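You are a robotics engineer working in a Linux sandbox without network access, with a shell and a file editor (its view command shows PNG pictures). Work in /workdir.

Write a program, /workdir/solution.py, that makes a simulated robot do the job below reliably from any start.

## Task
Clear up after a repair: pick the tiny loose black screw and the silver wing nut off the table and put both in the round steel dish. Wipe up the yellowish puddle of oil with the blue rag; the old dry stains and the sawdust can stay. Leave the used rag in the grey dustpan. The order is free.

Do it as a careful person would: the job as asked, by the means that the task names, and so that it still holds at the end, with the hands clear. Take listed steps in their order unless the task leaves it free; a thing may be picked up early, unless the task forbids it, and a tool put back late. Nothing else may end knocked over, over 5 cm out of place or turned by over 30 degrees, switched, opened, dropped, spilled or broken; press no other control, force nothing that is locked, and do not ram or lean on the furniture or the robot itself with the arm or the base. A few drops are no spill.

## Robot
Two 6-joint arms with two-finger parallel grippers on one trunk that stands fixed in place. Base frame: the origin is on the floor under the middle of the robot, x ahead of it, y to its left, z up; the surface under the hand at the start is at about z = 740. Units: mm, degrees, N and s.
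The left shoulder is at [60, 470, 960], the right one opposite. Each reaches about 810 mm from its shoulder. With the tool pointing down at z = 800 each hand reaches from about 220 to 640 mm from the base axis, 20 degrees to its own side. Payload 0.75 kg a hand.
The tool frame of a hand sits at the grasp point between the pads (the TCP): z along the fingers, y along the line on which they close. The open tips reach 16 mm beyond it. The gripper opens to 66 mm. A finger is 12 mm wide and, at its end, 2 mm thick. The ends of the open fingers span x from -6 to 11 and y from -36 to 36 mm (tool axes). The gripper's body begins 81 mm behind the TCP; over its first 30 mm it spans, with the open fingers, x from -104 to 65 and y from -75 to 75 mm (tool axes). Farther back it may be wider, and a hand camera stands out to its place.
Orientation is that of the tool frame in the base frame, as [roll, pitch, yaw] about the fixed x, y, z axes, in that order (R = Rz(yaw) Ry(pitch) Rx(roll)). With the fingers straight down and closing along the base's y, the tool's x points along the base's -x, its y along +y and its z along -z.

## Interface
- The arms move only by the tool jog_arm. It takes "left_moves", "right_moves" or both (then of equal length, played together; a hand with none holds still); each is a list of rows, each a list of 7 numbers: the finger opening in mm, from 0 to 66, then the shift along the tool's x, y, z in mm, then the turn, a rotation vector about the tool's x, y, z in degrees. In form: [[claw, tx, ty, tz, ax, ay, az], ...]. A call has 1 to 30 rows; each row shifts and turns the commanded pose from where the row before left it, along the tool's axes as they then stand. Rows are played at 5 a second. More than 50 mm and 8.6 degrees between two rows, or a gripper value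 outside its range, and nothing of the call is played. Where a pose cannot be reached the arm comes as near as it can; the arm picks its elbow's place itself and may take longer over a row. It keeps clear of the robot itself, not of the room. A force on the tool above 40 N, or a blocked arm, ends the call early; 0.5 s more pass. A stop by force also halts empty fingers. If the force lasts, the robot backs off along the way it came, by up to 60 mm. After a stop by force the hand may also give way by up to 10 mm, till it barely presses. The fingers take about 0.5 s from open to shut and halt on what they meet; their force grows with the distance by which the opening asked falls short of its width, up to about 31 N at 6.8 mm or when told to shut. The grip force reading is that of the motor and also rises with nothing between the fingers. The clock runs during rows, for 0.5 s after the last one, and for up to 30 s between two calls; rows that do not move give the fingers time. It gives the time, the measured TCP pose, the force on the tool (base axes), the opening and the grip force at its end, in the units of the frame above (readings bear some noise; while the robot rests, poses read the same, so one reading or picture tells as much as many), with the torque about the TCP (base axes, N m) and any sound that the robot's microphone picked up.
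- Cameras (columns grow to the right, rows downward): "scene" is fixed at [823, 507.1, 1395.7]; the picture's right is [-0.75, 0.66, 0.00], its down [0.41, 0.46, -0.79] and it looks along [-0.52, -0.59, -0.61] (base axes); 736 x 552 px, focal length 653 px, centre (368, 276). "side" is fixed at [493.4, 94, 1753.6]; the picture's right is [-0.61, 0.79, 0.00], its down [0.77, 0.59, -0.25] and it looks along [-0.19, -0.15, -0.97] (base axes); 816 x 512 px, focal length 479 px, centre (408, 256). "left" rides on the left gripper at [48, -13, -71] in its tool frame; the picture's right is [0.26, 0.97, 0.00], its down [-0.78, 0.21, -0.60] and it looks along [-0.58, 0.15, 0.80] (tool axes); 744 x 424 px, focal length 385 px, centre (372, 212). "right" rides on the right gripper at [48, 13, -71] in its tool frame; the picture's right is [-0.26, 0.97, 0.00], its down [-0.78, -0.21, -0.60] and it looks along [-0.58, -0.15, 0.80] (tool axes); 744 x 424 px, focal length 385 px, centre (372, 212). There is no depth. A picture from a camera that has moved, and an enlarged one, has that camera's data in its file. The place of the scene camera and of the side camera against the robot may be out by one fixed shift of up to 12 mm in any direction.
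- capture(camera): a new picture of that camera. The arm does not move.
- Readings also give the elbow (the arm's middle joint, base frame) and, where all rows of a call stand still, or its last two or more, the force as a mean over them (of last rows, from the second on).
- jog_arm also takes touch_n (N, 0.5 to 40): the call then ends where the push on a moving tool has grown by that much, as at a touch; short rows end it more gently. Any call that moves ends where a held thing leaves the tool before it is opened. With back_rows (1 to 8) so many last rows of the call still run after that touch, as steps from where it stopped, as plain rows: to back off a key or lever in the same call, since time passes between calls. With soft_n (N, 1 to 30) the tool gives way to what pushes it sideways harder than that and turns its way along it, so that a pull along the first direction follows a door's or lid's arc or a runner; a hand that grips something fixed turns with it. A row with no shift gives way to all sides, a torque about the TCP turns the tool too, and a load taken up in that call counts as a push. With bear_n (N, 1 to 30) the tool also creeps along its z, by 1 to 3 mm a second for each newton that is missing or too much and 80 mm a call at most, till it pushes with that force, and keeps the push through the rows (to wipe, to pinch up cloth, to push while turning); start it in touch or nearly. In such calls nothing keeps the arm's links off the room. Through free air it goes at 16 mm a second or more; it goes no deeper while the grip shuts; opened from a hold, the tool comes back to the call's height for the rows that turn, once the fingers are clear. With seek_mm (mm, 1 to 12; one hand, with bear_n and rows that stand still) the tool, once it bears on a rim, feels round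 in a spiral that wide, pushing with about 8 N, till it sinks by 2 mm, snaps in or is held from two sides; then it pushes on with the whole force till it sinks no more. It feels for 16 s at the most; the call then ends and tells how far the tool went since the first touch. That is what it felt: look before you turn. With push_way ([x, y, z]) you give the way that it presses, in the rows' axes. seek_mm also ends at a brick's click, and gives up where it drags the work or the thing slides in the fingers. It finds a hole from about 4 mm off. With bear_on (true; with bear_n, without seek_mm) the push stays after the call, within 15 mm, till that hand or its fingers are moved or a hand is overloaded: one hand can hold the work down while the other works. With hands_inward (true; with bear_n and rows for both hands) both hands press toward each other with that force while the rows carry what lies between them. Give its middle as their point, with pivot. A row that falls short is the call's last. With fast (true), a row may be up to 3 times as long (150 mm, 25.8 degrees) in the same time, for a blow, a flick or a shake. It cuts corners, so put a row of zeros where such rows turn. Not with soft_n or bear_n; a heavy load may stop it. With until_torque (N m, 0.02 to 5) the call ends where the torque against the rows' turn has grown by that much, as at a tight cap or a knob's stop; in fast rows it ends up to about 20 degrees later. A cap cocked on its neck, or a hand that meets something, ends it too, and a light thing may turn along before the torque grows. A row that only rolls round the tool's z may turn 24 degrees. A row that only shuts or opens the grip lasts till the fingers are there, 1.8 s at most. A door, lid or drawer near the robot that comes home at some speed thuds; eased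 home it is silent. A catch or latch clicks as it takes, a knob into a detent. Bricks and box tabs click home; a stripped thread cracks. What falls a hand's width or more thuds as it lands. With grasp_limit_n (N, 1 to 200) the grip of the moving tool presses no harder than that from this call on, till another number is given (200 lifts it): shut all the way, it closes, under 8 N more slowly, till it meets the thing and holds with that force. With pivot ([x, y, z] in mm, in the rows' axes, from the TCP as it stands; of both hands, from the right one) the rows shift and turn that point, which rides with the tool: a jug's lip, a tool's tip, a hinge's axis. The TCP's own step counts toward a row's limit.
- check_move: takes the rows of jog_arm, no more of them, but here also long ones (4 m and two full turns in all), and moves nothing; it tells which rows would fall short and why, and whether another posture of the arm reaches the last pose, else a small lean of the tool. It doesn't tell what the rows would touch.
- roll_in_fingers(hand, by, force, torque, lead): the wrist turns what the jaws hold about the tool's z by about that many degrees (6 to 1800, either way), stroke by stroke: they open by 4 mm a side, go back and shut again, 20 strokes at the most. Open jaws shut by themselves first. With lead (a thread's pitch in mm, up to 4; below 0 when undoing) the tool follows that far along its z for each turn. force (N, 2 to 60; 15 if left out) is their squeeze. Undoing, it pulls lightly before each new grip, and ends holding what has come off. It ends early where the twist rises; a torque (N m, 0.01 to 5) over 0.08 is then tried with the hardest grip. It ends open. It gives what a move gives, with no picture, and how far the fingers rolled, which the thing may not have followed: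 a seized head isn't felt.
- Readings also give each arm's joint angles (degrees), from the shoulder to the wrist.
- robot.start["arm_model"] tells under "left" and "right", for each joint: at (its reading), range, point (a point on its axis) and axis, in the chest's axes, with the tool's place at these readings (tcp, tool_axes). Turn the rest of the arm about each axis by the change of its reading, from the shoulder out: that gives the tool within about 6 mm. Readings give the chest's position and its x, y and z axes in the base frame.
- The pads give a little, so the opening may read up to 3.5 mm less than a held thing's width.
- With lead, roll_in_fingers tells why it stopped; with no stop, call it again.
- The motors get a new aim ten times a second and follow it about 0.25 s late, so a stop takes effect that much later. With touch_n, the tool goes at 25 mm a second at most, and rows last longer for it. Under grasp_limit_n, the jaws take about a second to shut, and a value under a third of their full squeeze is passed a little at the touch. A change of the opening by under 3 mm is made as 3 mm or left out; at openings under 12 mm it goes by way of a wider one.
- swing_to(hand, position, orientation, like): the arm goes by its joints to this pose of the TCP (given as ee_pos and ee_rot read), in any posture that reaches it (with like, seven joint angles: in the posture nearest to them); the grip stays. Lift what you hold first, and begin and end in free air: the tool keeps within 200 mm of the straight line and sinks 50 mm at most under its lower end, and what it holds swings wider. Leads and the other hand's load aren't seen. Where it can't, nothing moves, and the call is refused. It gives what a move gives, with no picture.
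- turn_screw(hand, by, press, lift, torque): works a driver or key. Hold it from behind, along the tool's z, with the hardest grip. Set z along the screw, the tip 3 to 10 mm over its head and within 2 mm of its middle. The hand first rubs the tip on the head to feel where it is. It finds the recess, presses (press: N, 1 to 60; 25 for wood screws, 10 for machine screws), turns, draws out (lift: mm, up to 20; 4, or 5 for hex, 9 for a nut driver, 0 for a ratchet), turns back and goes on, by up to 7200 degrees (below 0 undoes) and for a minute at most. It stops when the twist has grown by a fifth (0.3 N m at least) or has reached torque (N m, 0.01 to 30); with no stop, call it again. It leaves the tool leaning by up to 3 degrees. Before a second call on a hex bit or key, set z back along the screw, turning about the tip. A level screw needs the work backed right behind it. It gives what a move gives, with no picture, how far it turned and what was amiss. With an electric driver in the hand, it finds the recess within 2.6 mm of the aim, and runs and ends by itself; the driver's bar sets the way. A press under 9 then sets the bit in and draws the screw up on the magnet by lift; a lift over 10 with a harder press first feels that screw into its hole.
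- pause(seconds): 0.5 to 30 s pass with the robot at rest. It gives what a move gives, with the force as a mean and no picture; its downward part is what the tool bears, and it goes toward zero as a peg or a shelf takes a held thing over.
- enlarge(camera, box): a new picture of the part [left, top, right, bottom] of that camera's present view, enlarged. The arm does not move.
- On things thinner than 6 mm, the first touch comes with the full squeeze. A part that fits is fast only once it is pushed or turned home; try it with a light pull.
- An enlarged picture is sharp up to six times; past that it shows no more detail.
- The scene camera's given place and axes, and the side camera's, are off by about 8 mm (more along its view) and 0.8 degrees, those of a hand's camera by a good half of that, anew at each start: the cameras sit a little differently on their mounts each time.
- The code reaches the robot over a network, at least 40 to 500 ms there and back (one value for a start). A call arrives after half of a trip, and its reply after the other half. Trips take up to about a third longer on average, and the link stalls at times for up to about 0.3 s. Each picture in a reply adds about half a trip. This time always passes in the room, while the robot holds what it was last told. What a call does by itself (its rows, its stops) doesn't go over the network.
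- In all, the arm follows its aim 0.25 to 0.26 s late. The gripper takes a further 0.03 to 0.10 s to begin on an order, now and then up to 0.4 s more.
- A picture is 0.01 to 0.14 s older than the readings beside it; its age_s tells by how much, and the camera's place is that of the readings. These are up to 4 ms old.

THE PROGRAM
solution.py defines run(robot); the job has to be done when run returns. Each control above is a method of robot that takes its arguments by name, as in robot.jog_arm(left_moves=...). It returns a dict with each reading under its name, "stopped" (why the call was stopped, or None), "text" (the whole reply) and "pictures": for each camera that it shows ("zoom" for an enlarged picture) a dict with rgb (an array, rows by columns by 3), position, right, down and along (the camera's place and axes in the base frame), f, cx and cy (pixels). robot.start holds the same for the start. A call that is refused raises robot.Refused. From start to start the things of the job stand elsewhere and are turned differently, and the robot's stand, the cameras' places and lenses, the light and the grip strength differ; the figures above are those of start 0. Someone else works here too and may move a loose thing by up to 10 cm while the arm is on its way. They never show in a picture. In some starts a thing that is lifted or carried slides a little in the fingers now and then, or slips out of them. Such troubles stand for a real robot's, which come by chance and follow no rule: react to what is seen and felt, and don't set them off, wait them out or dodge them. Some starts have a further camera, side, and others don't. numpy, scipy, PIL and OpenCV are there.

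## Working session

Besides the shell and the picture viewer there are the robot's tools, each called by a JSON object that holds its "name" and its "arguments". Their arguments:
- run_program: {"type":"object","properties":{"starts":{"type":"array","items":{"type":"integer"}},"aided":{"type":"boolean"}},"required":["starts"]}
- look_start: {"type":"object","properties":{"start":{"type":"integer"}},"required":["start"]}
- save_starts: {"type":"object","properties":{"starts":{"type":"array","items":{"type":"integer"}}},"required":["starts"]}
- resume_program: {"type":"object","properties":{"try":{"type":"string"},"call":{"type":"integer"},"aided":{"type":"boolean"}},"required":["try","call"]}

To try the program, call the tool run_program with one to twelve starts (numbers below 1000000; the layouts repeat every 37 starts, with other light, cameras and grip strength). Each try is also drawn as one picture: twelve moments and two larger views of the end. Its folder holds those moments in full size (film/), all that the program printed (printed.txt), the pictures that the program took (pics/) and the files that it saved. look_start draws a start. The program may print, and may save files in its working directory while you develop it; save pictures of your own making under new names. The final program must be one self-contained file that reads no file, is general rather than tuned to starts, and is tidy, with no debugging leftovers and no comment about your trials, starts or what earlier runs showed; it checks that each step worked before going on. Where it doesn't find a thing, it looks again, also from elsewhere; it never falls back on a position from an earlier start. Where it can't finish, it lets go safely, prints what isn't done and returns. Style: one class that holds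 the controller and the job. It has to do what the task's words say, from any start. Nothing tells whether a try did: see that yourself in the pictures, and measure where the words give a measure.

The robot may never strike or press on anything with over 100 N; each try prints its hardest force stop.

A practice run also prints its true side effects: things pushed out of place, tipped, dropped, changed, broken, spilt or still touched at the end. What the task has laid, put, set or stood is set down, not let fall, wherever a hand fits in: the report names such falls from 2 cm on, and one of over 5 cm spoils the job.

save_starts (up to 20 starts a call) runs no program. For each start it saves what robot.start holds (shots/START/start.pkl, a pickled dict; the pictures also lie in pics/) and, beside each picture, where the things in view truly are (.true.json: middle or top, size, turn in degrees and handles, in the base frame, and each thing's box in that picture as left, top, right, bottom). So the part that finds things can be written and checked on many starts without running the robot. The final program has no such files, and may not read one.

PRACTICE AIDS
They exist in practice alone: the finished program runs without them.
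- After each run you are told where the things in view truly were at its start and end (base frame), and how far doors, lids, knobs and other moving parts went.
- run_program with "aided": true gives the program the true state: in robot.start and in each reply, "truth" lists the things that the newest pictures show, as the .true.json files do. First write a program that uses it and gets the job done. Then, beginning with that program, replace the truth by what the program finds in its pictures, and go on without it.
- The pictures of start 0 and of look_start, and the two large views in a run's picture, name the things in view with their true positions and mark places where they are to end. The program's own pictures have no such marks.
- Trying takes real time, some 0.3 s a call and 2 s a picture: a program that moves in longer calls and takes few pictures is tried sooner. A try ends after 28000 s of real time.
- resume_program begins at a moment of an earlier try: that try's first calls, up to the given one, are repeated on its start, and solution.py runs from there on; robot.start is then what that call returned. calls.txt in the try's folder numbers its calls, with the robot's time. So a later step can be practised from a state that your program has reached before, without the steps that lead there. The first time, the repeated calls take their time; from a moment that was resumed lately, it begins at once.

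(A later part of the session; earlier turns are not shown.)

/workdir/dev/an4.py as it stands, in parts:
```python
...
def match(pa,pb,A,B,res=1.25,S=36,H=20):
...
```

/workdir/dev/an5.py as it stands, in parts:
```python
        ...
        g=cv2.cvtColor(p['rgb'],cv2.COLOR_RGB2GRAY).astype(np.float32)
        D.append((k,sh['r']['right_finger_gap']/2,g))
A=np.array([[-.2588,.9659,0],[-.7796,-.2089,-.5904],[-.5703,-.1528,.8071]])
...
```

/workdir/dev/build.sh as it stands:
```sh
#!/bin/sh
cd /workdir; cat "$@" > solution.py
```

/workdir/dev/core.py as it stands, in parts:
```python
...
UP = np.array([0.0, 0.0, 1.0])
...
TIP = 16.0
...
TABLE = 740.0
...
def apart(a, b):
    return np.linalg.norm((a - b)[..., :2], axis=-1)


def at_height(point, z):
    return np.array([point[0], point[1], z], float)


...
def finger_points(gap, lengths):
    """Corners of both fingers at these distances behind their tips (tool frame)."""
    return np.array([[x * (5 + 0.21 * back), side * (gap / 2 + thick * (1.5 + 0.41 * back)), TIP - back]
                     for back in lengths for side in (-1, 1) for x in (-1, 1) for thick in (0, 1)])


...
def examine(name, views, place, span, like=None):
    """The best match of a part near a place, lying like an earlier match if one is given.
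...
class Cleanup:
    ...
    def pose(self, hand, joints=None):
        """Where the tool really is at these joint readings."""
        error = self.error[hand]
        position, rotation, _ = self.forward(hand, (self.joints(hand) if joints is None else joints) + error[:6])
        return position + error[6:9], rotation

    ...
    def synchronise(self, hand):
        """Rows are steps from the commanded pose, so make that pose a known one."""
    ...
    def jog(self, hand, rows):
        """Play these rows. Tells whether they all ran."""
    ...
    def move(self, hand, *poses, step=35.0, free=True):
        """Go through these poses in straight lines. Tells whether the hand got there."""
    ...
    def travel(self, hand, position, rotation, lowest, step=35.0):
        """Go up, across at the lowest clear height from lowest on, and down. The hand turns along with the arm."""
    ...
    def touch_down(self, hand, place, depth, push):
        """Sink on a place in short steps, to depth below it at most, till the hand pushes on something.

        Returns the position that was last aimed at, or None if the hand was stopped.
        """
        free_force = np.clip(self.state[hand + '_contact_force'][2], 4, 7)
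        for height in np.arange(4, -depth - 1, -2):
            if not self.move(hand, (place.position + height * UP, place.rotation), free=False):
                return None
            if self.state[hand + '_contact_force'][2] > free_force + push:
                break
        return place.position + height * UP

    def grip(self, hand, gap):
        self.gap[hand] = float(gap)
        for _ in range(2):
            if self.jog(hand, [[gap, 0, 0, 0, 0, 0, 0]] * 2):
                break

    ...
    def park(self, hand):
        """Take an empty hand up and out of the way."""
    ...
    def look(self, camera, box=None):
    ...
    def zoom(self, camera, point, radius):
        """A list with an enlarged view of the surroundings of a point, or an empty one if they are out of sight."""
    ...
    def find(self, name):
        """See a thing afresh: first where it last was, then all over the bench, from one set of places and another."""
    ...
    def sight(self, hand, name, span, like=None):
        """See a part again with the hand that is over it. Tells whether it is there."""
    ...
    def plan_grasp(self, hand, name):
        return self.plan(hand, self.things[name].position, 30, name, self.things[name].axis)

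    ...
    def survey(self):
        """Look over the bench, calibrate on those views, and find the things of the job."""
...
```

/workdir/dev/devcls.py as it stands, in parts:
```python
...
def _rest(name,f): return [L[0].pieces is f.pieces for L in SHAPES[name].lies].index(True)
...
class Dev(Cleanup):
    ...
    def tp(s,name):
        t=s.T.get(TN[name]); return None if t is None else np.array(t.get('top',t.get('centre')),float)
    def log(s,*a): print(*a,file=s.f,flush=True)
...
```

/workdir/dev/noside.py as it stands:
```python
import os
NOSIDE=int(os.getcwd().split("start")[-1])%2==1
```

{"name": "run_program", "arguments": {"starts": [163986,581704,893420,661], "aided": true}}

```text
start 163986: the program ran to its end; ended at 337 s after 280 calls; force stops 0; side effects: none; picture: runs/022_start163986/film.png
truly, at the start (base frame, mm): hex socket screw middle [282.0, -156.0, 748.0], turned -123.0 degrees; steel parts dish middle [507.0, 18.0, 761.0], turned 18.0 degrees; wing nut middle [371.0, -86.0, 750.0], turned 90.0 degrees; shop rag middle [597.0, 237.0, 751.0], its own corners [[625.0, 264.0, 741.0], [697.0, 204.0, 741.0], [606.0, 129.0, 765.0], [479.0, 280.0, 741.0]], 54% lying open; dustpan top [330.0, 340.0, 745.0], turned 90.0 degrees; dustpan middle [330.0, 302.0, 772.0], turned 90.0 degrees; lid middle [550.0, 470.0, 899.0], turned -90.0 degrees; nine-volt battery middle [650.0, -150.0, 764.0], turned -76.0 degrees; nine-volt battery middle [660.0, -100.0, 764.0], turned -111.0 degrees; paint tin middle [550.0, 470.0, 818.0], turned -90.0 degrees; multimeter dial middle [636.0, -290.0, 779.0], turned to -60.0 degrees (shut -60.0, open 60.0); multimeter middle [650.0, -290.0, 757.0], turned -90.0 degrees
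truly, at the end (base frame, mm): hex socket screw middle [282.0, -156.0, 748.0], turned -123.0 degrees; steel parts dish middle [507.0, 18.0, 761.0], turned 18.0 degrees; wing nut middle [371.0, -86.0, 750.0], turned 90.0 degrees; shop rag middle [597.0, 237.0, 751.0], its own corners [[625.0, 264.0, 741.0], [697.0, 204.0, 741.0], [606.0, 129.0, 765.0], [479.0, 280.0, 741.0]], 54% lying open; dustpan top [330.0, 340.0, 745.0], turned 90.0 degrees; lid middle [550.0, 470.0, 899.0], turned -90.0 degrees; dustpan middle [330.0, 302.0, 772.0], turned 90.0 degrees; paint tin middle [550.0, 470.0, 818.0], turned -90.0 degrees
truly, parts that move: multimeter dial turns from -60 (shut) to 60 (open) degrees: -60 at the start, -60 to -60 on the way, -60 at the end

start 581704: the program ran to its end; ended at 362 s after 288 calls; force stops 0; side effects: none; picture: runs/022_start581704/film.png
truly, at the start (base frame, mm): hex socket screw middle [370.0, -259.0, 748.0], turned -24.0 degrees; steel parts dish middle [490.0, 24.0, 761.0], turned 89.0 degrees; wing nut middle [331.0, -119.0, 750.0], turned 38.0 degrees; shop rag middle [597.0, 237.0, 751.0], its own corners [[625.0, 264.0, 741.0], [697.0, 204.0, 741.0], [606.0, 129.0, 765.0], [479.0, 280.0, 741.0]], 54% lying open; dustpan top [330.0, 340.0, 745.0], turned 90.0 degrees; lid middle [550.0, 470.0, 899.0], turned -90.0 degrees; dustpan middle [330.0, 302.0, 772.0], turned 90.0 degrees; paint tin middle [550.0, 470.0, 818.0], turned -90.0 degrees; nine-volt battery middle [650.0, -150.0, 764.0], turned -76.0 degrees; multimeter dial middle [636.0, -290.0, 779.0], turned to -60.0 degrees (shut -60.0, open 60.0); nine-volt battery middle [660.0, -100.0, 764.0], turned -111.0 degrees; degreaser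 bottle trigger middle [764.0, 487.0, 965.0], turned to -0.0 degrees (shut 0.0, open 20.0); multimeter middle [650.0, -290.0, 757.0], turned -90.0 degrees; degreaser bottle middle [730.0, 500.0, 875.0], turned 160.0 degrees
truly, at the end (base frame, mm): hex socket screw middle [370.0, -259.0, 748.0], turned -24.0 degrees; steel parts dish middle [490.0, 24.0, 761.0], turned 89.0 degrees; wing nut middle [331.0, -119.0, 750.0], turned 38.0 degrees; shop rag middle [597.0, 237.0, 751.0], its own corners [[625.0, 264.0, 741.0], [697.0, 204.0, 741.0], [606.0, 129.0, 765.0], [479.0, 280.0, 741.0]], 54% lying open; dustpan top [330.0, 340.0, 745.0], turned 90.0 degrees; lid middle [550.0, 470.0, 899.0], turned -90.0 degrees; dustpan middle [330.0, 302.0, 772.0], turned 90.0 degrees; paint tin middle [550.0, 470.0, 818.0], turned -90.0 degrees
truly, parts that move: multimeter dial turns from -60 (shut) to 60 (open) degrees: -60 at the start, -60 to -60 on the way, -60 at the end; degreaser bottle trigger turns from 0 (shut) to 20 (open) degrees: -0 at the start, -0 to -0 on the way, -0 at the end

start 893420: the program ran to its end; ended at 347 s after 257 calls; force stops 0; side effects: none; picture: runs/022_start893420/film.png
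truly, at the start (base frame, mm): hex socket screw middle [264.0, -138.0, 748.0], turned 76.0 degrees; steel parts dish middle [628.0, 88.0, 761.0], turned 100.0 degrees; wing nut middle [468.0, -42.0, 750.0], turned 83.0 degrees; shop rag middle [647.0, 287.0, 751.0], its own corners [[675.0, 314.0, 741.0], [747.0, 254.0, 741.0], [656.0, 179.0, 765.0], [529.0, 330.0, 741.0]], 54% lying open; dustpan top [357.0, 407.0, 745.0], turned 74.0 degrees; dustpan middle [347.0, 370.0, 772.0], turned 74.0 degrees; lid middle [600.0, 520.0, 899.0], turned -90.0 degrees; paint tin middle [600.0, 520.0, 818.0], turned -90.0 degrees; nine-volt battery middle [700.0, -100.0, 764.0], turned -76.0 degrees; nine-volt battery middle [710.0, -50.0, 764.0], turned -111.0 degrees; multimeter dial middle [686.0, -240.0, 779.0], turned to -60.0 degrees (shut -60.0, open 60.0)
truly, at the end (base frame, mm): hex socket screw middle [264.0, -138.0, 748.0], turned 76.0 degrees; steel parts dish middle [628.0, 88.0, 761.0], turned 100.0 degrees; wing nut middle [468.0, -42.0, 750.0], turned 83.0 degrees; shop rag middle [647.0, 287.0, 751.0], its own corners [[675.0, 314.0, 741.0], [747.0, 254.0, 741.0], [656.0, 179.0, 765.0], [529.0, 330.0, 741.0]], 54% lying open; dustpan top [357.0, 407.0, 745.0], turned 74.0 degrees; dustpan middle [347.0, 370.0, 772.0], turned 74.0 degrees; lid middle [600.0, 520.0, 899.0], turned -90.0 degrees; paint tin middle [600.0, 520.0, 818.0], turned -90.0 degrees
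truly, parts that move: multimeter dial turns from -60 (shut) to 60 (open) degrees: -60 at the start, -60 to -60 on the way, -60 at the end

start 661: the program ran to its end; ended at 373 s after 307 calls; force stops 0; side effects: none; picture: runs/022_start661/film.png
truly, at the start (base frame, mm): hex socket screw middle [387.0, -209.0, 748.0], turned -30.0 degrees; steel parts dish middle [587.0, -20.0, 761.0], turned 2.0 degrees; wing nut middle [480.0, -27.0, 750.0], turned 42.0 degrees; shop rag middle [647.0, 187.0, 751.0], its own corners [[675.0, 214.0, 741.0], [747.0, 154.0, 741.0], [656.0, 79.0, 765.0], [529.0, 230.0, 741.0]], 54% lying open; dustpan top [338.0, 363.0, 745.0], turned -92.0 degrees; dustpan middle [340.0, 401.0, 772.0], turned -92.0 degrees; lid middle [600.0, 420.0, 899.0], turned -90.0 degrees
truly, at the end (base frame, mm): hex socket screw middle [387.0, -209.0, 748.0], turned -30.0 degrees; steel parts dish middle [587.0, -20.0, 761.0], turned 2.0 degrees; wing nut middle [480.0, -27.0, 750.0], turned 42.0 degrees; shop rag middle [647.0, 187.0, 751.0], its own corners [[675.0, 214.0, 741.0], [747.0, 154.0, 741.0], [656.0, 79.0, 765.0], [529.0, 230.0, 741.0]], 54% lying open; dustpan top [338.0, 363.0, 745.0], turned -92.0 degrees; lid middle [600.0, 420.0, 899.0], turned -90.0 degrees; dustpan middle [340.0, 401.0, 772.0], turned -92.0 degrees; paint tin middle [600.0, 420.0, 818.0], turned -90.0 degrees
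truly, parts that move: multimeter dial turns from -60 (shut) to 60 (open) degrees: -60 at the start, -60 to -60 on the way, -60 at the end
```

```bash
cd /workdir; grep -h EXP runs/022_start163986/log.txt | cut -c5-
```

```text
r 290 var 0 7.9,-0.5(7,3)++- 4.3,-0.3(10,-14)+-- 4.4,-0.3(0,-6)000
r 290 var 1 7.0,0.4(7,4)++- 4.4,0.1(14,2)++- 4.4,0.1(-2,-3)000
r 290 var 2 8.2,-2.0(7,2)++- 4.6,-2.3(6,-1)++- 4.3,-2.4(16,-1)++- 4.2,-2.4(17,-1)++- 4.3,-2.4(1,-6)000
r 290 var 0 9.2,0.8(6,4)++- 4.4,0.4(8,-2)++- 4.3,0.5(16,-6)++- 4.3,0.5(1,-2)000
r 290 var 1 6.7,-1.2(7,-0)++- 4.3,-1.0(14,-2)++- 4.3,-1.1(0,-4)000
r 290 var 2 7.5,-0.2(6,2)++- 4.3,-1.6(11,-3)++- 4.3,-1.5(13,-2)++- 4.3,-1.5(0,-4)000
r 340 var 0 7.8,-1.1(6,1)++- 4.0,-1.0(5,-9)+-- 3.9,-0.5(16,-15)+-- 4.1,-0.6(-2,-7)000
r 340 var 1 7.6,-0.5(5,4)++- 4.2,-1.3(10,-1)++- 4.2,-1.6(-2,-6)000
r 340 var 2 7.5,0.7(5,0)++- 3.9,0.5(10,-4)++- 3.9,0.5(10,-3)++- 3.9,0.5(-1,-4)000
r 340 var 0 7.9,-0.0(5,2)++- 4.2,-0.1(6,3)++- 4.0,-0.1(14,-2)++- 4.0,-0.1(-2,-3)000
r 340 var 1 8.3,-0.5(5,3)++- 4.2,-1.0(9,4)++- 4.2,-1.0(-4,-3)000
r 340 var 2 8.0,-1.8(6,-1)++- 4.0,-1.7(8,-4)++- 3.9,-1.6(16,-5)++- 3.9,-1.5(16,-5)++- 4.0,-1.6(1,-5)000
r 385 var 0 7.9,-0.5(5,3)++- 3.7,-0.8(8,-13)+-- 3.7,-0.6(9,-14)+-0 3.8,-0.8(-1,-7)000
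r 385 var 1 7.3,-1.0(6,3)++- 3.7,-1.3(8,2)++- 3.6,-1.2(16,-3)++- 3.7,-1.2(-0,-4)000
r 385 var 2 7.5,-1.3(6,1)++- 3.7,-1.2(9,0)++- 3.6,-1.1(14,-4)++- 3.6,-1.1(14,-4)++- 3.7,-1.2(0,-4)000
r 385 var 0 8.1,-0.1(5,4)++- 4.0,-0.9(6,-4)+0- 3.8,-0.8(12,-11)+-- 3.9,-0.8(-1,-9)000
r 385 var 1 7.4,-0.6(5,3)++- 3.8,-0.5(8,-2)++- 3.7,-0.4(14,-3)++- 3.9,-0.6(-2,-8)000
r 385 var 2 6.0,-2.2(6,-4)++- 3.7,-1.8(9,-2)++- 3.7,-1.7(11,-4)++- 3.7,-1.8(1,-1)000
r 440 var 0 6.4,-0.6(5,-2)++- 4.9,2.2(6,4)++- 3.7,1.4(7,-3)++- 3.7,1.4(11,-4)++- 3.7,1.4(-4,-7)000
r 440 var 1 8.7,0.8(5,1)++- 4.6,0.6(5,-2)++- 3.3,0.6(10,-3)++- 3.5,0.4(-1,-8)000
r 440 var 2 6.9,-1.4(5,-4)++- 3.6,-1.2(7,-2)++- 3.5,-1.1(10,-12)++- 3.5,-0.9(12,-12)++- 3.9,-0.8(-2,-9)000
r 440 var 0 10.2,2.1(5,4)++- 4.5,1.8(5,4)++- 3.7,1.3(9,3)++- 3.7,1.3(-2,-4)000
r 440 var 1 7.4,-0.4(5,0)++- 3.5,-1.4(9,-6)++- 3.6,-1.5(-1,-8)000
r 440 var 2 7.5,0.5(5,-1)++- 3.8,0.6(6,-1)++- 3.4,0.6(9,-1)++- 3.3,0.7(11,-2)++- 3.5,0.6(-3,-8)000
r 520 var 0 6.2,-3.1(5,-4)++- 3.1,-0.8(6,-20)+-- 3.0,-0.4(9,-20)+-- 3.8,0.3(-2,6)000
r 520 var 1 6.6,0.3(4,-5)++- 3.1,0.0(7,-8)++- 3.0,0.1(9,3)++- 3.2,0.1(-2,2)000
r 520 var 2 7.6,0.3(5,-2)++- 3.8,0.2(5,-3)++- 2.9,0.3(8,-6)++- 2.9,0.4(9,-7)++- 2.8,0.5(10,-7)++- 2.9,0.4(0,0)000
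r 520 var 0 7.6,-0.8(5,-6)++- 4.1,1.9(3,3)+0- 3.1,1.6(5,5)++- 2.9,1.1(5,-10)+++ 2.8,1.3(10,-22)+0- 2.9,1.4(0,-0)000
r 520 var 1 9.2,0.3(6,-1)++- 4.3,-0.4(6,-5)++- 2.9,-0.1(6,-2)++- 2.8,0.0(8,-14)++- 2.8,0.0(12,-15)++- 2.8,0.1(-1,-1)000
r 520 var 2 8.8,1.4(5,3)++- 3.5,0.1(5,-4)++- 3.0,0.3(7,-4)++- 2.9,0.3(9,-7)++- 2.9,0.4(10,-8)++- 2.9,0.3(1,-1)000
r 600 var 0 8.4,0.5(5,-2)++- 2.7,-0.6(5,-20)++- 2.8,-0.3(4,-20)++- 2.8,1.6(7,-5)++- 2.7,1.7(9,-27)++- 2.9,1.5(-2,-16)000
r 600 var 1 10.9,1.5(5,2)++- 7.2,1.6(5,5)++- 3.5,0.7(4,-2)++- 2.9,1.0(6,3)++- 2.9,1.1(8,-10)++- 2.8,1.1(10,-13)++- 3.0,1.0(-1,-15)000
r 600 var 2 8.0,-0.3(6,5)++- 3.3,-0.7(5,-0)++- 2.8,-0.8(7,-15)++- 2.8,-0.8(10,-17)++- 2.8,-0.7(10,-18)++- 2.9,-0.7(-2,2)000
r 600 var 0 4.4,-2.0(5,-17)++- 4.4,0.5(3,-4)++- 3.1,0.9(5,-11)++- 2.8,1.1(9,-9)++- 3.3,0.8(-2,-15)000
r 600 var 1 8.2,-0.2(5,-9)++- 6.2,0.7(4,2)++- 3.9,0.8(4,2)++- 2.8,0.6(8,-4)++- 2.8,0.8(10,-4)++- 3.4,0.6(-1,-5)000
r 600 var 2 7.0,-1.7(4,-15)++- 3.0,-2.3(7,-25)++- 2.8,-1.3(9,-17)++- 2.8,-1.0(8,-15)++- 3.7,-0.7(-1,3)000
```

```bash
cd /workdir && cat > dev/tstat2.py <<'EOF'
import re,glob,sys,numpy as np,collections
R=collections.defaultdict(list)
for f in sorted(glob.glob('runs/%s*/log.txt'%sys.argv[1])):
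    for l in open(f):
        if l.startswith('EXP'):
            w=l.split(); x=[float(re.match(r'[-\d.]+,([-\d.]+)',t)[1]) for t in w[5:]]
            R[w[4]].append((x[0],x[-1]))
            if abs(x[-1])>2.3 or abs(x[-1]-x[0])>2.5: print(f[9:-8],l[4:].strip())
for k,v in R.items():
    v=np.array(v); print(k,len(v),'before',v[:,0].mean().round(2),v[:,0].std().round(2),'after',v[:,1].mean().round(2),v[:,1].std().round(2),np.abs(v[:,1]).max(),'drift',(v[:,1]-v[:,0]).mean().round(2),(v[:,1]-v[:,0]).std().round(2))
EOF
python dev/tstat2.py 022
```

```text
start163986 r 290 var 2 8.2,-2.0(7,2)++- 4.6,-2.3(6,-1)++- 4.3,-2.4(16,-1)++- 4.2,-2.4(17,-1)++- 4.3,-2.4(1,-6)000
start163986 r 520 var 0 6.2,-3.1(5,-4)++- 3.1,-0.8(6,-20)+-- 3.0,-0.4(9,-20)+-- 3.8,0.3(-2,6)000
start163986 r 600 var 0 4.4,-2.0(5,-17)++- 4.4,0.5(3,-4)++- 3.1,0.9(5,-11)++- 2.8,1.1(9,-9)++- 3.3,0.8(-2,-15)000
start581704 r 290 var 0 6.6,-0.9(6,5)++- 3.4,1.6(6,-10)+-0 3.0,2.5(13,9)++- 3.2,2.5(1,3)000
start581704 r 290 var 1 6.2,-4.5(6,-2)++- 3.3,-4.8(14,-5)++- 3.4,-4.8(1,1)000
start581704 r 290 var 2 7.5,-3.4(6,4)++- 3.6,-3.7(6,3)++- 3.1,-3.6(14,-2)++- 3.1,-3.5(16,-1)++- 3.2,-3.4(2,4)000
start581704 r 290 var 0 7.3,-4.3(6,1)++- 4.0,0.1(6,-9)+-- 3.0,1.3(11,13)++- 3.1,1.3(-2,1)000
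start581704 r 290 var 1 7.1,-4.4(6,-1)++- 3.3,-4.6(10,0)++- 3.4,-4.7(1,-1)000
start581704 r 290 var 2 7.1,-5.1(4,-0)++- 3.4,-7.4(9,-4)++- 3.4,-7.3(9,-4)++- 3.5,-7.5(-0,-4)000
start581704 r 340 var 1 6.4,-2.8(6,2)++- 3.1,-2.8(11,-1)++- 3.2,-2.8(-1,0)000
start581704 r 340 var 0 6.9,-4.1(6,-1)++- 4.1,-3.1(6,-10)+-- 3.1,-2.3(12,-13)+-- 3.2,-2.4(-2,2)000
start581704 r 340 var 2 7.3,-3.2(5,5)++- 4.3,-3.4(6,2)++- 3.2,-3.4(8,4)++- 3.1,-3.1(15,0)++- 3.1,-3.1(14,0)++- 3.2,-3.3(-1,5)000
start581704 r 385 var 0 6.5,-3.3(6,-0)++- 3.4,-0.4(6,-13)+-- 2.9,0.4(10,-17)+-- 2.8,0.6(15,-21)+-- 3.0,0.7(1,-2)000
start581704 r 385 var 2 8.5,-2.7(6,2)++- 3.3,-2.9(5,0)++- 2.9,-2.9(10,-2)++- 2.9,-2.9(12,-2)++- 3.1,-2.9(-3,-3)000
start581704 r 600 var 0 7.7,1.5(5,-6)++- 7.4,3.6(-4,17)-+- 4.3,3.6(-1,24)0+- 4.1,3.2(6,24)+++ 4.1,3.2(6,-4)+++ 4.2,3.3(9,-10)+0+ 5.4,4.0(-0,-17)000
start581704 r 600 var 1 4.4,-4.4(5,-22)++- 4.0,-3.6(8,-12)++- 3.9,-2.7(11,-6)++- 4.0,-2.5(0,11)000
start661 r 520 var 2 5.0,-3.6(4,-8)++- 2.5,-4.1(8,-13)++- 2.4,-4.0(10,-14)++- 2.4,-4.0(-1,4)000
start661 r 600 var 0 7.7,-0.4(4,2)++- 2.8,-0.2(5,7)++- 4.1,3.1(5,-12)+-0 2.2,2.8(8,4)++- 2.2,2.7(-2,-13)000
start893420 r 290 var 0 5.1,-2.9(7,-5)++- 4.6,-2.7(18,-13)+0- 4.8,-2.8(2,-8)000
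start893420 r 600 var 0 4.2,-4.1(5,-20)++- 4.2,-3.3(11,-21)+-- 4.3,-2.9(-2,-9)000
start893420 r 600 var 1 4.5,-2.9(8,1)++- 4.4,-2.8(12,-0)++- 4.8,-2.9(-1,14)000
start893420 r 600 var 2 4.2,-5.5(9,-10)++- 4.2,-5.4(14,-12)++- 4.1,-5.3(14,-13)++- 4.2,-5.4(-0,-5)000
0 48 before -0.64 1.42 after 0.05 1.31 4.0 drift 0.68 1.53
1 48 before -0.49 1.41 after -0.84 1.33 4.8 drift -0.35 0.6
2 48 before -0.93 1.59 after -1.09 1.64 7.5 drift -0.16 0.69
```

```bash
cd /workdir && cat > dev/exp_grip.py <<'EOF'
def nudge(c,hand,d):
    p,R=c.command[hand]; c.command[hand]=p+d,R
    return c.jog(hand,[[c.gap[hand],*(d@R),0,0,0]])
def job(c):
    c.survey(); hand='right'; name='screw'
    for off in (0,0,-3,3,-4.5,4.5,-6,6,-7.5,7.5):
        g=c.plan_grasp(hand,name); c.busy=hand; c.gap[hand]=30.
        if not g: break
        ok=c.travel(hand,g.position+62*UP,g.rotation,g.position[2]+62) and c.move(hand,(g.position+32*UP,g.rotation),step=14) and c.sight(hand,name,12)
        if not ok:
            c.park(hand); c.busy=None
            if not c.find(name): break
            continue
        g=c.plan_grasp(hand,name); t0=c.tp(name); rest=_rest(name,c.things[name])
        out=-g.rotation[:,0]*[1,1,0]; tgt=g.position+off*out
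        c.move(hand,*[(tgt+h*UP,g.rotation) for h in (36,10)],step=8)
        tr=[]
        for i in range(8):
            miss=tgt-c.pose(hand)[0]; tr.append('%.1f,%.1f,%.1f'%(-miss@out,-miss@g.rotation[:,1],-miss[2]))
            if np.linalg.norm(miss[:2])<1.2: break
            nudge(c,hand,0.7*miss*[1,1,0])
        ff=np.clip(c.state[hand+'_contact_force'][2],4,7); last=c.pose(hand)[0][2]-tgt[2]
        for h in np.arange(4,-9,-2):
            nudge(c,hand,(h-last)*UP); last=h
            if c.state[hand+'_contact_force'][2]>ff+3.5: break
        c.synchronise(hand)
        p,R=c.pose(hand); tipz=(p+finger_points(30,[0])@R.T)[:,2].min()
        place=c.things[name].position; V=c.zoom(hand,place,9+16)
        f0=examine(name,V,place,7,c.things[name]); f1=examine(name,V,at_height(place,tipz),7,c.things[name])
        rel=lambda q:((p+TIP*R[:,2]*0.7-q)@out).round(1)
        c.gap[hand]=0.; gs=[]
        for lim in (5,200):
            c.state=c.robot.jog_arm(right_moves=[[0,0,0,0,0,0,0]]*2,grasp_limit_n=lim); gs.append((c.state['right_finger_gap'],c.state['right_gripper_force']))
            if lim==5 and gs[0][0]<7.0: 
                c.state=c.robot.jog_arm(right_moves=[[20,0,0,0,0,0,0]]*2,grasp_limit_n=200); break
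        c.grip(hand,20); c.move(hand,(g.position+62*UP,g.rotation),step=14); c.look(hand); c.look('scene'); t1=c.tp(name)
        c.log('EXP off',off,'rest',rest,'r %.0f'%apart(p,c.chain[hand].shoulder),'tipz %.1f'%(tipz-TABLE),'read',rel(place),'seen',rel(f0.position),'%.2f'%f0.score,'seen@tip',rel(f1.position),'%.2f'%f1.score,gs,'moved',(t1-t0).round(0),'|',' '.join(tr))
    c.park(hand)
EOF
dev/build.sh dev/core.py dev/devcls.py dev/noside.py dev/exp_grip.py
```

```text
(no output)
```

{"name": "run_program", "arguments": {"starts": [163986,581704,893420,661,287270,104020], "aided": true}}

```text
start 163986: the program ran to its end; ended at 243 s after 219 calls; force stops 0; side effects: none; picture: runs/023_start163986/film.png
truly, at the start (base frame, mm): hex socket screw middle [282.0, -156.0, 748.0], turned -123.0 degrees; steel parts dish middle [507.0, 18.0, 761.0], turned 18.0 degrees; wing nut middle [371.0, -86.0, 750.0], turned 90.0 degrees; shop rag middle [597.0, 237.0, 751.0], its own corners [[625.0, 264.0, 741.0], [697.0, 204.0, 741.0], [606.0, 129.0, 765.0], [479.0, 280.0, 741.0]], 54% lying open; dustpan top [330.0, 340.0, 745.0], turned 90.0 degrees; dustpan middle [330.0, 302.0, 772.0], turned 90.0 degrees; lid middle [550.0, 470.0, 899.0], turned -90.0 degrees; nine-volt battery middle [650.0, -150.0, 764.0], turned -76.0 degrees; nine-volt battery middle [660.0, -100.0, 764.0], turned -111.0 degrees; paint tin middle [550.0, 470.0, 818.0], turned -90.0 degrees; multimeter dial middle [636.0, -290.0, 779.0], turned to -60.0 degrees (shut -60.0, open 60.0); multimeter middle [650.0, -290.0, 757.0], turned -90.0 degrees
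truly, at the end (base frame, mm): hex socket screw middle [261.0, -205.0, 744.0], turned -77.0 degrees; steel parts dish middle [507.0, 18.0, 761.0], turned 18.0 degrees; wing nut middle [371.0, -86.0, 750.0], turned 90.0 degrees; shop rag middle [597.0, 237.0, 751.0], its own corners [[625.0, 264.0, 741.0], [697.0, 204.0, 741.0], [606.0, 129.0, 765.0], [479.0, 280.0, 741.0]], 54% lying open; dustpan top [330.0, 340.0, 745.0], turned 90.0 degrees; lid middle [550.0, 470.0, 899.0], turned -90.0 degrees; dustpan middle [330.0, 302.0, 772.0], turned 90.0 degrees; paint tin middle [550.0, 470.0, 818.0], turned -90.0 degrees
truly, parts that move: multimeter dial turns from -60 (shut) to 60 (open) degrees: -60 at the start, -60 to -60 on the way, -60 at the end

start 581704: the program ran to its end; ended at 246 s after 207 calls; force stops 0; side effects: none; picture: runs/023_start581704/film.png
truly, at the start (base frame, mm): hex socket screw middle [370.0, -259.0, 748.0], turned -24.0 degrees; steel parts dish middle [490.0, 24.0, 761.0], turned 89.0 degrees; wing nut middle [331.0, -119.0, 750.0], turned 38.0 degrees; shop rag middle [597.0, 237.0, 751.0], its own corners [[625.0, 264.0, 741.0], [697.0, 204.0, 741.0], [606.0, 129.0, 765.0], [479.0, 280.0, 741.0]], 54% lying open; dustpan top [330.0, 340.0, 745.0], turned 90.0 degrees; lid middle [550.0, 470.0, 899.0], turned -90.0 degrees; dustpan middle [330.0, 302.0, 772.0], turned 90.0 degrees; paint tin middle [550.0, 470.0, 818.0], turned -90.0 degrees; nine-volt battery middle [650.0, -150.0, 764.0], turned -76.0 degrees; multimeter dial middle [636.0, -290.0, 779.0], turned to -60.0 degrees (shut -60.0, open 60.0); nine-volt battery middle [660.0, -100.0, 764.0], turned -111.0 degrees; degreaser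 bottle trigger middle [764.0, 487.0, 965.0], turned to -0.0 degrees (shut 0.0, open 20.0); multimeter middle [650.0, -290.0, 757.0], turned -90.0 degrees; degreaser bottle middle [730.0, 500.0, 875.0], turned 160.0 degrees
truly, at the end (base frame, mm): hex socket screw middle [311.0, -286.0, 744.0], turned -68.0 degrees; steel parts dish middle [490.0, 24.0, 761.0], turned 89.0 degrees; wing nut middle [331.0, -119.0, 750.0], turned 38.0 degrees; shop rag middle [597.0, 237.0, 751.0], its own corners [[625.0, 264.0, 741.0], [697.0, 204.0, 741.0], [606.0, 129.0, 765.0], [479.0, 280.0, 741.0]], 54% lying open; dustpan top [330.0, 340.0, 745.0], turned 90.0 degrees; lid middle [550.0, 470.0, 899.0], turned -90.0 degrees; dustpan middle [330.0, 302.0, 772.0], turned 90.0 degrees; paint tin middle [550.0, 470.0, 818.0], turned -90.0 degrees
truly, parts that move: multimeter dial turns from -60 (shut) to 60 (open) degrees: -60 at the start, -60 to -60 on the way, -60 at the end; degreaser bottle trigger turns from 0 (shut) to 20 (open) degrees: -0 at the start, -0 to -0 on the way, -0 at the end

start 893420: the program ran to its end; ended at 337 s after 280 calls; force stops 0; side effects: socket screw on the floor; picture: runs/023_start893420/film.png
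truly, at the start (base frame, mm): hex socket screw middle [264.0, -138.0, 748.0], turned 76.0 degrees; steel parts dish middle [628.0, 88.0, 761.0], turned 100.0 degrees; wing nut middle [468.0, -42.0, 750.0], turned 83.0 degrees; shop rag middle [647.0, 287.0, 751.0], its own corners [[675.0, 314.0, 741.0], [747.0, 254.0, 741.0], [656.0, 179.0, 765.0], [529.0, 330.0, 741.0]], 54% lying open; dustpan top [357.0, 407.0, 745.0], turned 74.0 degrees; dustpan middle [347.0, 370.0, 772.0], turned 74.0 degrees; lid middle [600.0, 520.0, 899.0], turned -90.0 degrees; paint tin middle [600.0, 520.0, 818.0], turned -90.0 degrees; nine-volt battery middle [700.0, -100.0, 764.0], turned -76.0 degrees; nine-volt battery middle [710.0, -50.0, 764.0], turned -111.0 degrees; multimeter dial middle [686.0, -240.0, 779.0], turned to -60.0 degrees (shut -60.0, open 60.0)
truly, at the end (base frame, mm): steel parts dish middle [628.0, 88.0, 761.0], turned 100.0 degrees; wing nut middle [468.0, -42.0, 750.0], turned 83.0 degrees; shop rag middle [647.0, 287.0, 751.0], its own corners [[675.0, 314.0, 741.0], [747.0, 254.0, 741.0], [656.0, 179.0, 765.0], [529.0, 330.0, 741.0]], 54% lying open; dustpan top [357.0, 407.0, 745.0], turned 74.0 degrees; dustpan middle [347.0, 370.0, 772.0], turned 74.0 degrees; lid middle [600.0, 520.0, 899.0], turned -90.0 degrees; paint tin middle [600.0, 520.0, 818.0], turned -90.0 degrees
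truly, parts that move: multimeter dial turns from -60 (shut) to 60 (open) degrees: -60 at the start, -60 to -60 on the way, -60 at the end; degreaser bottle trigger turns from 0 (shut) to 20 (open) degrees: -0 at the start, -0 to -0 on the way, -0 at the end

start 661: the program ran to its end; ended at 332 s after 297 calls; force stops 0; side effects: socket screw on the floor; picture: runs/023_start661/film.png
truly, at the start (base frame, mm): hex socket screw middle [387.0, -209.0, 748.0], turned -30.0 degrees; steel parts dish middle [587.0, -20.0, 761.0], turned 2.0 degrees; wing nut middle [480.0, -27.0, 750.0], turned 42.0 degrees; shop rag middle [647.0, 187.0, 751.0], its own corners [[675.0, 214.0, 741.0], [747.0, 154.0, 741.0], [656.0, 79.0, 765.0], [529.0, 230.0, 741.0]], 54% lying open; dustpan top [338.0, 363.0, 745.0], turned -92.0 degrees; dustpan middle [340.0, 401.0, 772.0], turned -92.0 degrees; lid middle [600.0, 420.0, 899.0], turned -90.0 degrees
truly, at the end (base frame, mm): steel parts dish middle [587.0, -20.0, 761.0], turned 2.0 degrees; wing nut middle [480.0, -27.0, 750.0], turned 42.0 degrees; shop rag middle [647.0, 187.0, 751.0], its own corners [[675.0, 214.0, 741.0], [747.0, 154.0, 741.0], [656.0, 79.0, 765.0], [529.0, 230.0, 741.0]], 54% lying open; dustpan top [338.0, 363.0, 745.0], turned -92.0 degrees; lid middle [600.0, 420.0, 899.0], turned -90.0 degrees; dustpan middle [340.0, 401.0, 772.0], turned -92.0 degrees; paint tin middle [600.0, 420.0, 818.0], turned -90.0 degrees
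truly, parts that move: multimeter dial turns from -60 (shut) to 60 (open) degrees: -60 at the start, -60 to -60 on the way, -60 at the end; degreaser bottle trigger turns from 0 (shut) to 20 (open) degrees: -0 at the start, -0 to -0 on the way, -0 at the end

start 287270: the program ran to its end; ended at 289 s after 228 calls; force stops 0; side effects: none; picture: runs/023_start287270/film.png
truly, at the start (base frame, mm): hex socket screw middle [282.0, -156.0, 748.0], turned -124.0 degrees; steel parts dish middle [507.0, 18.0, 761.0], turned 18.0 degrees; wing nut middle [371.0, -86.0, 750.0], turned 90.0 degrees; shop rag middle [597.0, 237.0, 751.0], its own corners [[625.0, 264.0, 741.0], [697.0, 204.0, 741.0], [606.0, 128.0, 765.0], [480.0, 280.0, 741.0]], 54% lying open; dustpan top [330.0, 340.0, 745.0], turned 90.0 degrees; dustpan middle [330.0, 302.0, 772.0], turned 90.0 degrees; lid middle [550.0, 470.0, 899.0], turned -90.0 degrees
truly, at the end (base frame, mm): hex socket screw middle [273.0, -190.0, 744.0], turned -132.0 degrees; steel parts dish middle [507.0, 18.0, 761.0], turned 18.0 degrees; wing nut middle [371.0, -86.0, 750.0], turned 90.0 degrees; shop rag middle [597.0, 237.0, 751.0], its own corners [[625.0, 264.0, 741.0], [697.0, 204.0, 741.0], [606.0, 128.0, 765.0], [480.0, 280.0, 741.0]], 54% lying open; dustpan top [330.0, 340.0, 745.0], turned 90.0 degrees; lid middle [550.0, 470.0, 899.0], turned -90.0 degrees; dustpan middle [330.0, 302.0, 772.0], turned 90.0 degrees; paint tin middle [550.0, 470.0, 818.0], turned -90.0 degrees
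truly, parts that move: multimeter dial turns from -60 (shut) to 60 (open) degrees: -60 at the start, -60 to -60 on the way, -60 at the end

start 104020: the program ran to its end; ended at 239 s after 195 calls; force stops 0; side effects: none; picture: runs/023_start104020/film.png
truly, at the start (base frame, mm): hex socket screw middle [279.0, -270.0, 748.0], turned -20.0 degrees; steel parts dish middle [534.0, -6.0, 761.0], turned 94.0 degrees; wing nut middle [472.0, -121.0, 750.0], turned -171.0 degrees; shop rag middle [647.0, 187.0, 751.0], its own corners [[675.0, 214.0, 741.0], [747.0, 154.0, 741.0], [656.0, 79.0, 765.0], [529.0, 230.0, 741.0]], 54% lying open; dustpan top [353.0, 243.0, 745.0], turned -84.0 degrees; dustpan middle [349.0, 281.0, 772.0], turned -84.0 degrees; nine-volt battery middle [700.0, -200.0, 764.0], turned -76.0 degrees; nine-volt battery middle [710.0, -150.0, 764.0], turned -111.0 degrees; multimeter dial middle [686.0, -340.0, 779.0], turned to -60.0 degrees (shut -60.0, open 60.0); multimeter middle [700.0, -340.0, 757.0], turned -90.0 degrees; lid middle [600.0, 420.0, 899.0], turned -90.0 degrees
truly, at the end (base frame, mm): hex socket screw middle [254.0, -349.0, 744.0], turned 107.0 degrees; steel parts dish middle [534.0, -6.0, 761.0], turned 94.0 degrees; wing nut middle [472.0, -121.0, 750.0], turned -171.0 degrees; shop rag middle [647.0, 187.0, 751.0], its own corners [[675.0, 214.0, 741.0], [747.0, 154.0, 741.0], [656.0, 79.0, 765.0], [529.0, 230.0, 741.0]], 54% lying open; dustpan top [353.0, 243.0, 745.0], turned -84.0 degrees; lid middle [600.0, 420.0, 899.0], turned -90.0 degrees; dustpan middle [349.0, 281.0, 772.0], turned -84.0 degrees; paint tin middle [600.0, 420.0, 818.0], turned -90.0 degrees
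truly, parts that move: multimeter dial turns from -60 (shut) to 60 (open) degrees: -60 at the start, -60 to -60 on the way, -60 at the end
```

```bash
cd /workdir; for d in runs/023*; do echo $d; grep -h "EXP\|Error" $d/log.txt | cut -c5-; done
```

```text
runs/023_start104020
off 0 rest 2 r 224 tipz 4.9 read -0.5 seen -1.3 0.49 seen@tip 0.4 0.50 [(7.4, 15.5), (7.4, 15.2)] moved [2. 1. 0.] | -0.2,-0.1,9.4
off -3 rest 2 r 221 tipz 4.9 read -3.7 seen -5.5 0.55 seen@tip -2.1 0.56 [(7.8, 3.7), (7.8, 4.1)] moved [0. 3. 0.] | -0.2,0.5,9.3
off 3 rest 2 r 229 tipz 5.1 read 2.5 seen 1.3 0.53 seen@tip 3.8 0.57 [(7.7, 5.2), (7.7, 5.1)] moved [0. 0. 0.] | -0.4,-0.3,9.0
off -4.5 rest 2 r 222 tipz 5.1 read -5.0 seen -5.9 0.53 seen@tip -2.9 0.58 [(7.7, 4.7), (7.7, 5.0)] moved [0. 0. 0.] | -0.0,0.2,10.7
off 4.5 rest 2 r 230 tipz 4.9 read 2.4 seen 2.0 0.54 seen@tip 4.5 0.54 [(7.4, 21.2), (7.4, 20.8)] moved [0. 0. 0.] | -2.3,0.9,9.3 -2.7,0.6,8.6 -1.0,0.5,8.6
off -6 rest 2 r 222 tipz 5.0 read -5.5 seen -6.7 0.53 seen@tip -3.4 0.56 [(7.4, 16.7), (7.4, 16.2)] moved [ 1. -1.  0.] | 0.4,-0.4,10.2
off 6 rest 2 r 233 tipz 4.8 read 5.4 seen 4.9 0.54 seen@tip 7.4 0.54 [(4.0, 4.0)] moved [-1.  0.  0.] | -0.9,-0.0,9.5
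off -7.5 rest 2 r 219 tipz 5.0 read -7.5 seen -9.2 0.53 seen@tip -5.8 0.58 [(7.5, 11.1), (7.5, 11.2)] moved [1. 0. 0.] | 1.2,-0.3,10.3 0.1,-0.1,9.4
off 7.5 rest 2 r 234 tipz 5.0 read 6.8 seen 5.9 0.55 seen@tip 8.4 0.54 [(3.8, 7.2)] moved [ 0. -1.  0.] | -0.5,-0.0,8.9
runs/023_start163986
off 0 rest 0 r 385 tipz 3.2 read -1.4 seen -2.3 0.44 seen@tip -0.6 0.49 [(7.3, 21.9), (7.3, 22.4)] moved [0. 0. 0.] | -0.6,1.3,10.0 -0.9,1.3,9.7 -1.2,1.2,9.0 -1.2,-0.1,8.7 -2.0,0.3,7.9 -0.8,0.2,6.3
off 0 rest 0 r 385 tipz 3.1 read -1.4 seen -2.2 0.43 seen@tip -0.6 0.48 [(8.2, 4.3), (8.2, 4.1)] moved [0. 1. 0.] | -1.5,0.4,9.3 -2.4,0.3,7.5 -1.8,0.3,7.0 -0.5,0.6,6.6
off -3 rest 0 r 385 tipz 3.1 read -3.4 seen -2.9 0.44 seen@tip -1.3 0.52 [(7.3, 22.6), (7.3, 22.4)] moved [-1.  0.  0.] | 0.0,0.8,10.0
off 3 rest 0 r 389 tipz 3.2 read 2.4 seen 2.1 0.45 seen@tip 3.2 0.48 [(7.6, 17.8), (7.6, 17.6)] moved [1. 0. 0.] | -0.1,-1.4,10.1 -0.1,-1.4,9.8 -0.1,-0.3,9.8
off -4.5 rest 0 r 383 tipz 3.3 read -4.8 seen -6.0 0.44 seen@tip -3.2 0.53 [(8.2, 4.2), (8.2, 4.0)] moved [1. 0. 0.] | 0.8,-0.6,10.0
off 4.5 rest 0 r 390 tipz 3.1 read 3.3 seen 1.6 0.46 seen@tip 3.6 0.48 [(6.9, 11.6)] moved [ 3. -2.  0.] | -0.6,-0.2,8.8
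off -6 rest 0 r 380 tipz 2.9 read -8.0 seen -8.3 0.46 seen@tip -6.3 0.57 [(7.3, 4.4), (7.3, 4.3)] moved [ 2. -2.  0.] | -0.5,-0.1,10.0
off 6 rest 0 r 393 tipz 3.3 read 5.5 seen 5.2 0.49 seen@tip 7.2 0.48 [(1.0, 0.1)] moved [-27. -47.  -4.] | -2.4,-1.0,7.9 -3.2,-1.0,5.9 -1.0,-0.9,6.1 0.1,-0.9,5.8
off 7.5 rest 2 r 336 tipz 3.4 read 7.4 seen 7.2 0.58 seen@tip 8.9 0.58 [(3.3, 14.1)] moved [0. 1. 0.] | -0.0,-1.3,10.0 -0.5,-2.2,7.7 -0.8,-2.4,7.1 -1.1,-1.9,6.6 -0.9,-0.9,6.2 0.0,0.2,6.7
runs/023_start287270
off 0 rest 0 r 388 tipz 2.5 read 0.2 seen 0.2 0.48 seen@tip 1.3 0.50 [(8.2, 6.6), (8.2, 7.0)] moved [-1.  1.  0.] | -1.2,-0.7,8.2 -1.9,-0.7,7.0 -2.2,-0.7,6.7 -1.4,-0.8,6.4 0.4,-0.5,5.8
off 0 rest 0 r 388 tipz 2.9 read -0.4 seen -0.7 0.47 seen@tip 0.4 0.51 [(8.2, 7.7), (8.2, 7.2)] moved [-1.  1.  0.] | -1.0,-0.8,10.0 -1.4,-0.7,9.2 -1.7,0.1,9.1 -2.0,1.1,7.5 -1.0,1.2,7.3 0.2,1.2,7.8 0.3,1.2,7.4 0.5,0.8,7.4
off -3 rest 0 r 384 tipz 2.5 read -4.5 seen -4.5 0.49 seen@tip -3.3 0.55 [(7.4, 23.1), (7.4, 22.7)] moved [-1.  0.  0.] | -1.4,-0.4,8.7 -1.7,-0.3,7.9 -2.2,0.4,6.1 -2.2,0.5,5.9 -1.0,0.4,5.8
off 3 rest 0 r 391 tipz 2.5 read 2.4 seen 2.2 0.49 seen@tip 3.8 0.48 [(8.2, 4.3), (8.2, 4.2)] moved [0. 1. 0.] | -5.5,1.1,8.1 -0.4,1.3,7.1 -0.2,1.2,7.1 -0.0,0.1,6.7
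off -4.5 rest 0 r 383 tipz 2.5 read -4.5 seen -5.8 0.46 seen@tip -4.2 0.56 [(7.4, 21.8), (7.4, 22.6)] moved [-1.  0.  0.] | -0.4,0.0,10.1
off 4.5 rest 0 r 394 tipz 2.6 read 4.9 seen 4.9 0.51 seen@tip 6.0 0.51 [(0.0, 0.7)] moved [ -4. -45.  -4.] | -1.6,0.1,9.9 -2.6,1.0,7.2 -0.9,1.2,6.5 -0.6,1.2,6.6 0.7,0.7,6.0
off 6 rest 2 r 346 tipz 2.7 read 5.9 seen 5.3 0.57 seen@tip 6.6 0.57 [(3.9, 7.2)] moved [0. 3. 0.] | 0.1,0.6,9.8
off -7.5 rest 2 r 344 tipz 2.5 read -8.2 seen -9.0 0.57 seen@tip -7.7 0.57 [(7.4, 6.4), (7.4, 6.7)] moved [1. 2. 0.] | -0.6,0.2,8.8
off 7.5 rest 2 r 352 tipz 2.7 read 6.9 seen 7.4 0.56 seen@tip 8.2 0.55 [(3.9, 6.5)] moved [-2.  3.  0.] | -1.4,-2.7,7.7 -1.3,-2.1,6.9 -0.5,-0.0,7.1
runs/023_start581704
off 0 rest 0 r 375 tipz 2.7 read 0.5 seen -0.4 0.54 seen@tip 1.4 0.59 [(7.0, 13.4), (7.0, 13.2)] moved [1. 0. 0.] | 0.9,-0.4,10.3
off 0 rest 0 r 375 tipz 2.7 read -0.6 seen -1.5 0.55 seen@tip 0.4 0.61 [(7.0, 13.0), (7.0, 13.6)] moved [ 1. -1.  0.] | -0.0,-0.5,9.1
off -3 rest 0 r 372 tipz 3.1 read -3.4 seen -4.2 0.57 seen@tip -2.4 0.63 [(7.1, 11.3), (7.1, 11.7)] moved [0. 0. 0.] | -4.6,-0.2,7.1 -1.0,-0.1,5.6
off 3 rest 0 r 377 tipz 2.7 read 1.0 seen 0.1 0.54 seen@tip 1.4 0.58 [(7.1, 12.5), (7.1, 12.9)] moved [0. 0. 0.] | -1.2,-0.3,9.6 -1.4,-0.3,9.0 -2.2,-0.2,7.1 -0.6,0.3,7.7
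off -4.5 rest 0 r 371 tipz 2.8 read -4.2 seen -5.0 0.57 seen@tip -3.2 0.65 [(6.9, 5.0)] moved [-2.  2.  0.] | 0.3,0.1,9.1
off 4.5 rest 0 r 380 tipz 2.9 read 3.5 seen 3.3 0.54 seen@tip 4.8 0.57 [(0.3, 0.1)] moved [-56. -29.  -4.] | -2.3,0.5,8.7 -2.4,0.8,8.2 -1.6,0.9,7.9 -0.4,0.7,7.7
off 6 rest 2 r 321 tipz 2.8 read 5.0 seen 4.4 0.54 seen@tip 5.4 0.54 [(7.1, 13.3), (7.1, 12.7)] moved [-2.  0.  0.] | -0.6,0.9,10.0
off -7.5 rest 2 r 306 tipz 2.8 read -8.6 seen -9.9 0.51 seen@tip -7.8 0.52 [(7.6, 11.6), (7.6, 10.7)] moved [0. 1. 0.] | -0.8,0.3,9.8
off 7.5 rest 2 r 322 tipz 3.0 read 6.8 seen 6.8 0.53 seen@tip 8.0 0.51 [(7.4, 8.2), (7.4, 7.9)] moved [-1.  0.  0.] | -0.5,0.2,9.4
runs/023_start661
off 0 rest 0 r 423 tipz 1.5 read -0.6 seen -1.1 0.54 seen@tip -0.6 0.57 [(7.6, 4.3), (7.6, 4.2)] moved [-1.  2.  0.] | 0.5,1.0,10.1
off 0 rest 0 r 422 tipz 1.3 read -1.3 seen -2.1 0.54 seen@tip -0.8 0.57 [(6.8, 22.1)] moved [1. 0. 0.] | -0.4,1.4,9.9 -0.5,1.4,9.5 -0.6,1.3,8.6 -0.8,0.5,8.1
off -3 rest 0 r 421 tipz 1.4 read -3.7 seen -4.1 0.57 seen@tip -3.7 0.60 [(7.6, 4.8), (7.6, 5.4)] moved [0. 1. 0.] | 0.3,0.4,9.5
off 3 rest 0 r 427 tipz 1.4 read 1.9 seen 1.0 0.51 seen@tip 1.9 0.52 [(6.8, 23.2)] moved [-1.  0.  0.] | -0.5,-0.1,10.3
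off -4.5 rest 0 r 419 tipz 1.4 read -5.8 seen -6.7 0.61 seen@tip -5.8 0.65 [(7.6, 4.9), (7.6, 4.8)] moved [-1.  1.  0.] | -1.1,-0.9,8.9 -2.0,-0.3,7.4 -2.2,-0.0,6.1 -0.8,0.3,6.4
off 4.5 rest 0 r 428 tipz 1.3 read 3.0 seen 3.0 0.50 seen@tip 3.5 0.52 [(6.8, 23.0)] moved [0. 0. 0.] | -0.7,1.2,10.1 -1.4,1.2,8.2 -1.5,0.3,7.8 -1.9,0.3,7.1 -1.1,0.4,6.4
off -6 rest 0 r 416 tipz 1.3 read -8.5 seen -8.9 0.62 seen@tip -7.6 0.65 [(6.8, 21.6)] moved [1. 1. 0.] | -0.9,-0.2,10.2
off 6 rest 0 r 433 tipz 1.4 read 6.3 seen 5.9 0.54 seen@tip 7.2 0.54 [(0.0, 23.7)] moved [-554.    7. -744.] | -2.5,-0.1,8.5 -3.3,-0.2,6.1 0.5,-0.1,6.3
runs/023_start893420
off 0 rest 0 r 388 tipz 4.1 read -1.2 seen -1.5 0.43 seen@tip 0.5 0.52 [(7.0, 19.8), (7.0, 19.3)] moved [0. 0. 0.] | -0.6,0.3,9.7
off 0 rest 0 r 389 tipz 3.9 read -1.4 seen -1.8 0.41 seen@tip 0.6 0.51 [(6.2, 6.6)] moved [1. 0. 0.] | -0.6,0.9,10.9
off -3 rest 0 r 385 tipz 4.2 read -4.5 seen -5.3 0.43 seen@tip -2.8 0.52 [(7.8, 3.5), (7.8, 3.6)] moved [0. 0. 0.] | -1.3,0.3,9.1 -1.5,-0.2,8.7 -2.1,-0.6,7.8 -1.9,-0.6,5.9 -0.6,-0.5,6.3
off 3 rest 0 r 392 tipz 4.0 read 2.0 seen 1.8 0.47 seen@tip 3.4 0.45 [(7.6, 21.0), (7.6, 21.4)] moved [ 2. -1.  0.] | -1.4,0.3,10.7 -2.2,0.4,8.8 -2.8,-0.3,7.7 0.1,-0.3,7.4
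off -4.5 rest 0 r 384 tipz 4.2 read -5.9 seen -6.8 0.45 seen@tip -4.3 0.56 [(7.6, 16.1), (7.6, 16.5)] moved [0. 0. 0.] | 0.2,-1.8,10.3 -0.3,-1.8,9.2 -0.5,-1.7,9.0 -0.9,0.4,8.8
off 4.5 rest 0 r 394 tipz 4.2 read 3.8 seen 3.0 0.49 seen@tip 5.5 0.45 [(0.0, 0.0)] moved [-1171.  -128.  -740.] | -3.1,0.8,7.4 -2.4,0.5,6.3 -0.9,0.6,6.4
```

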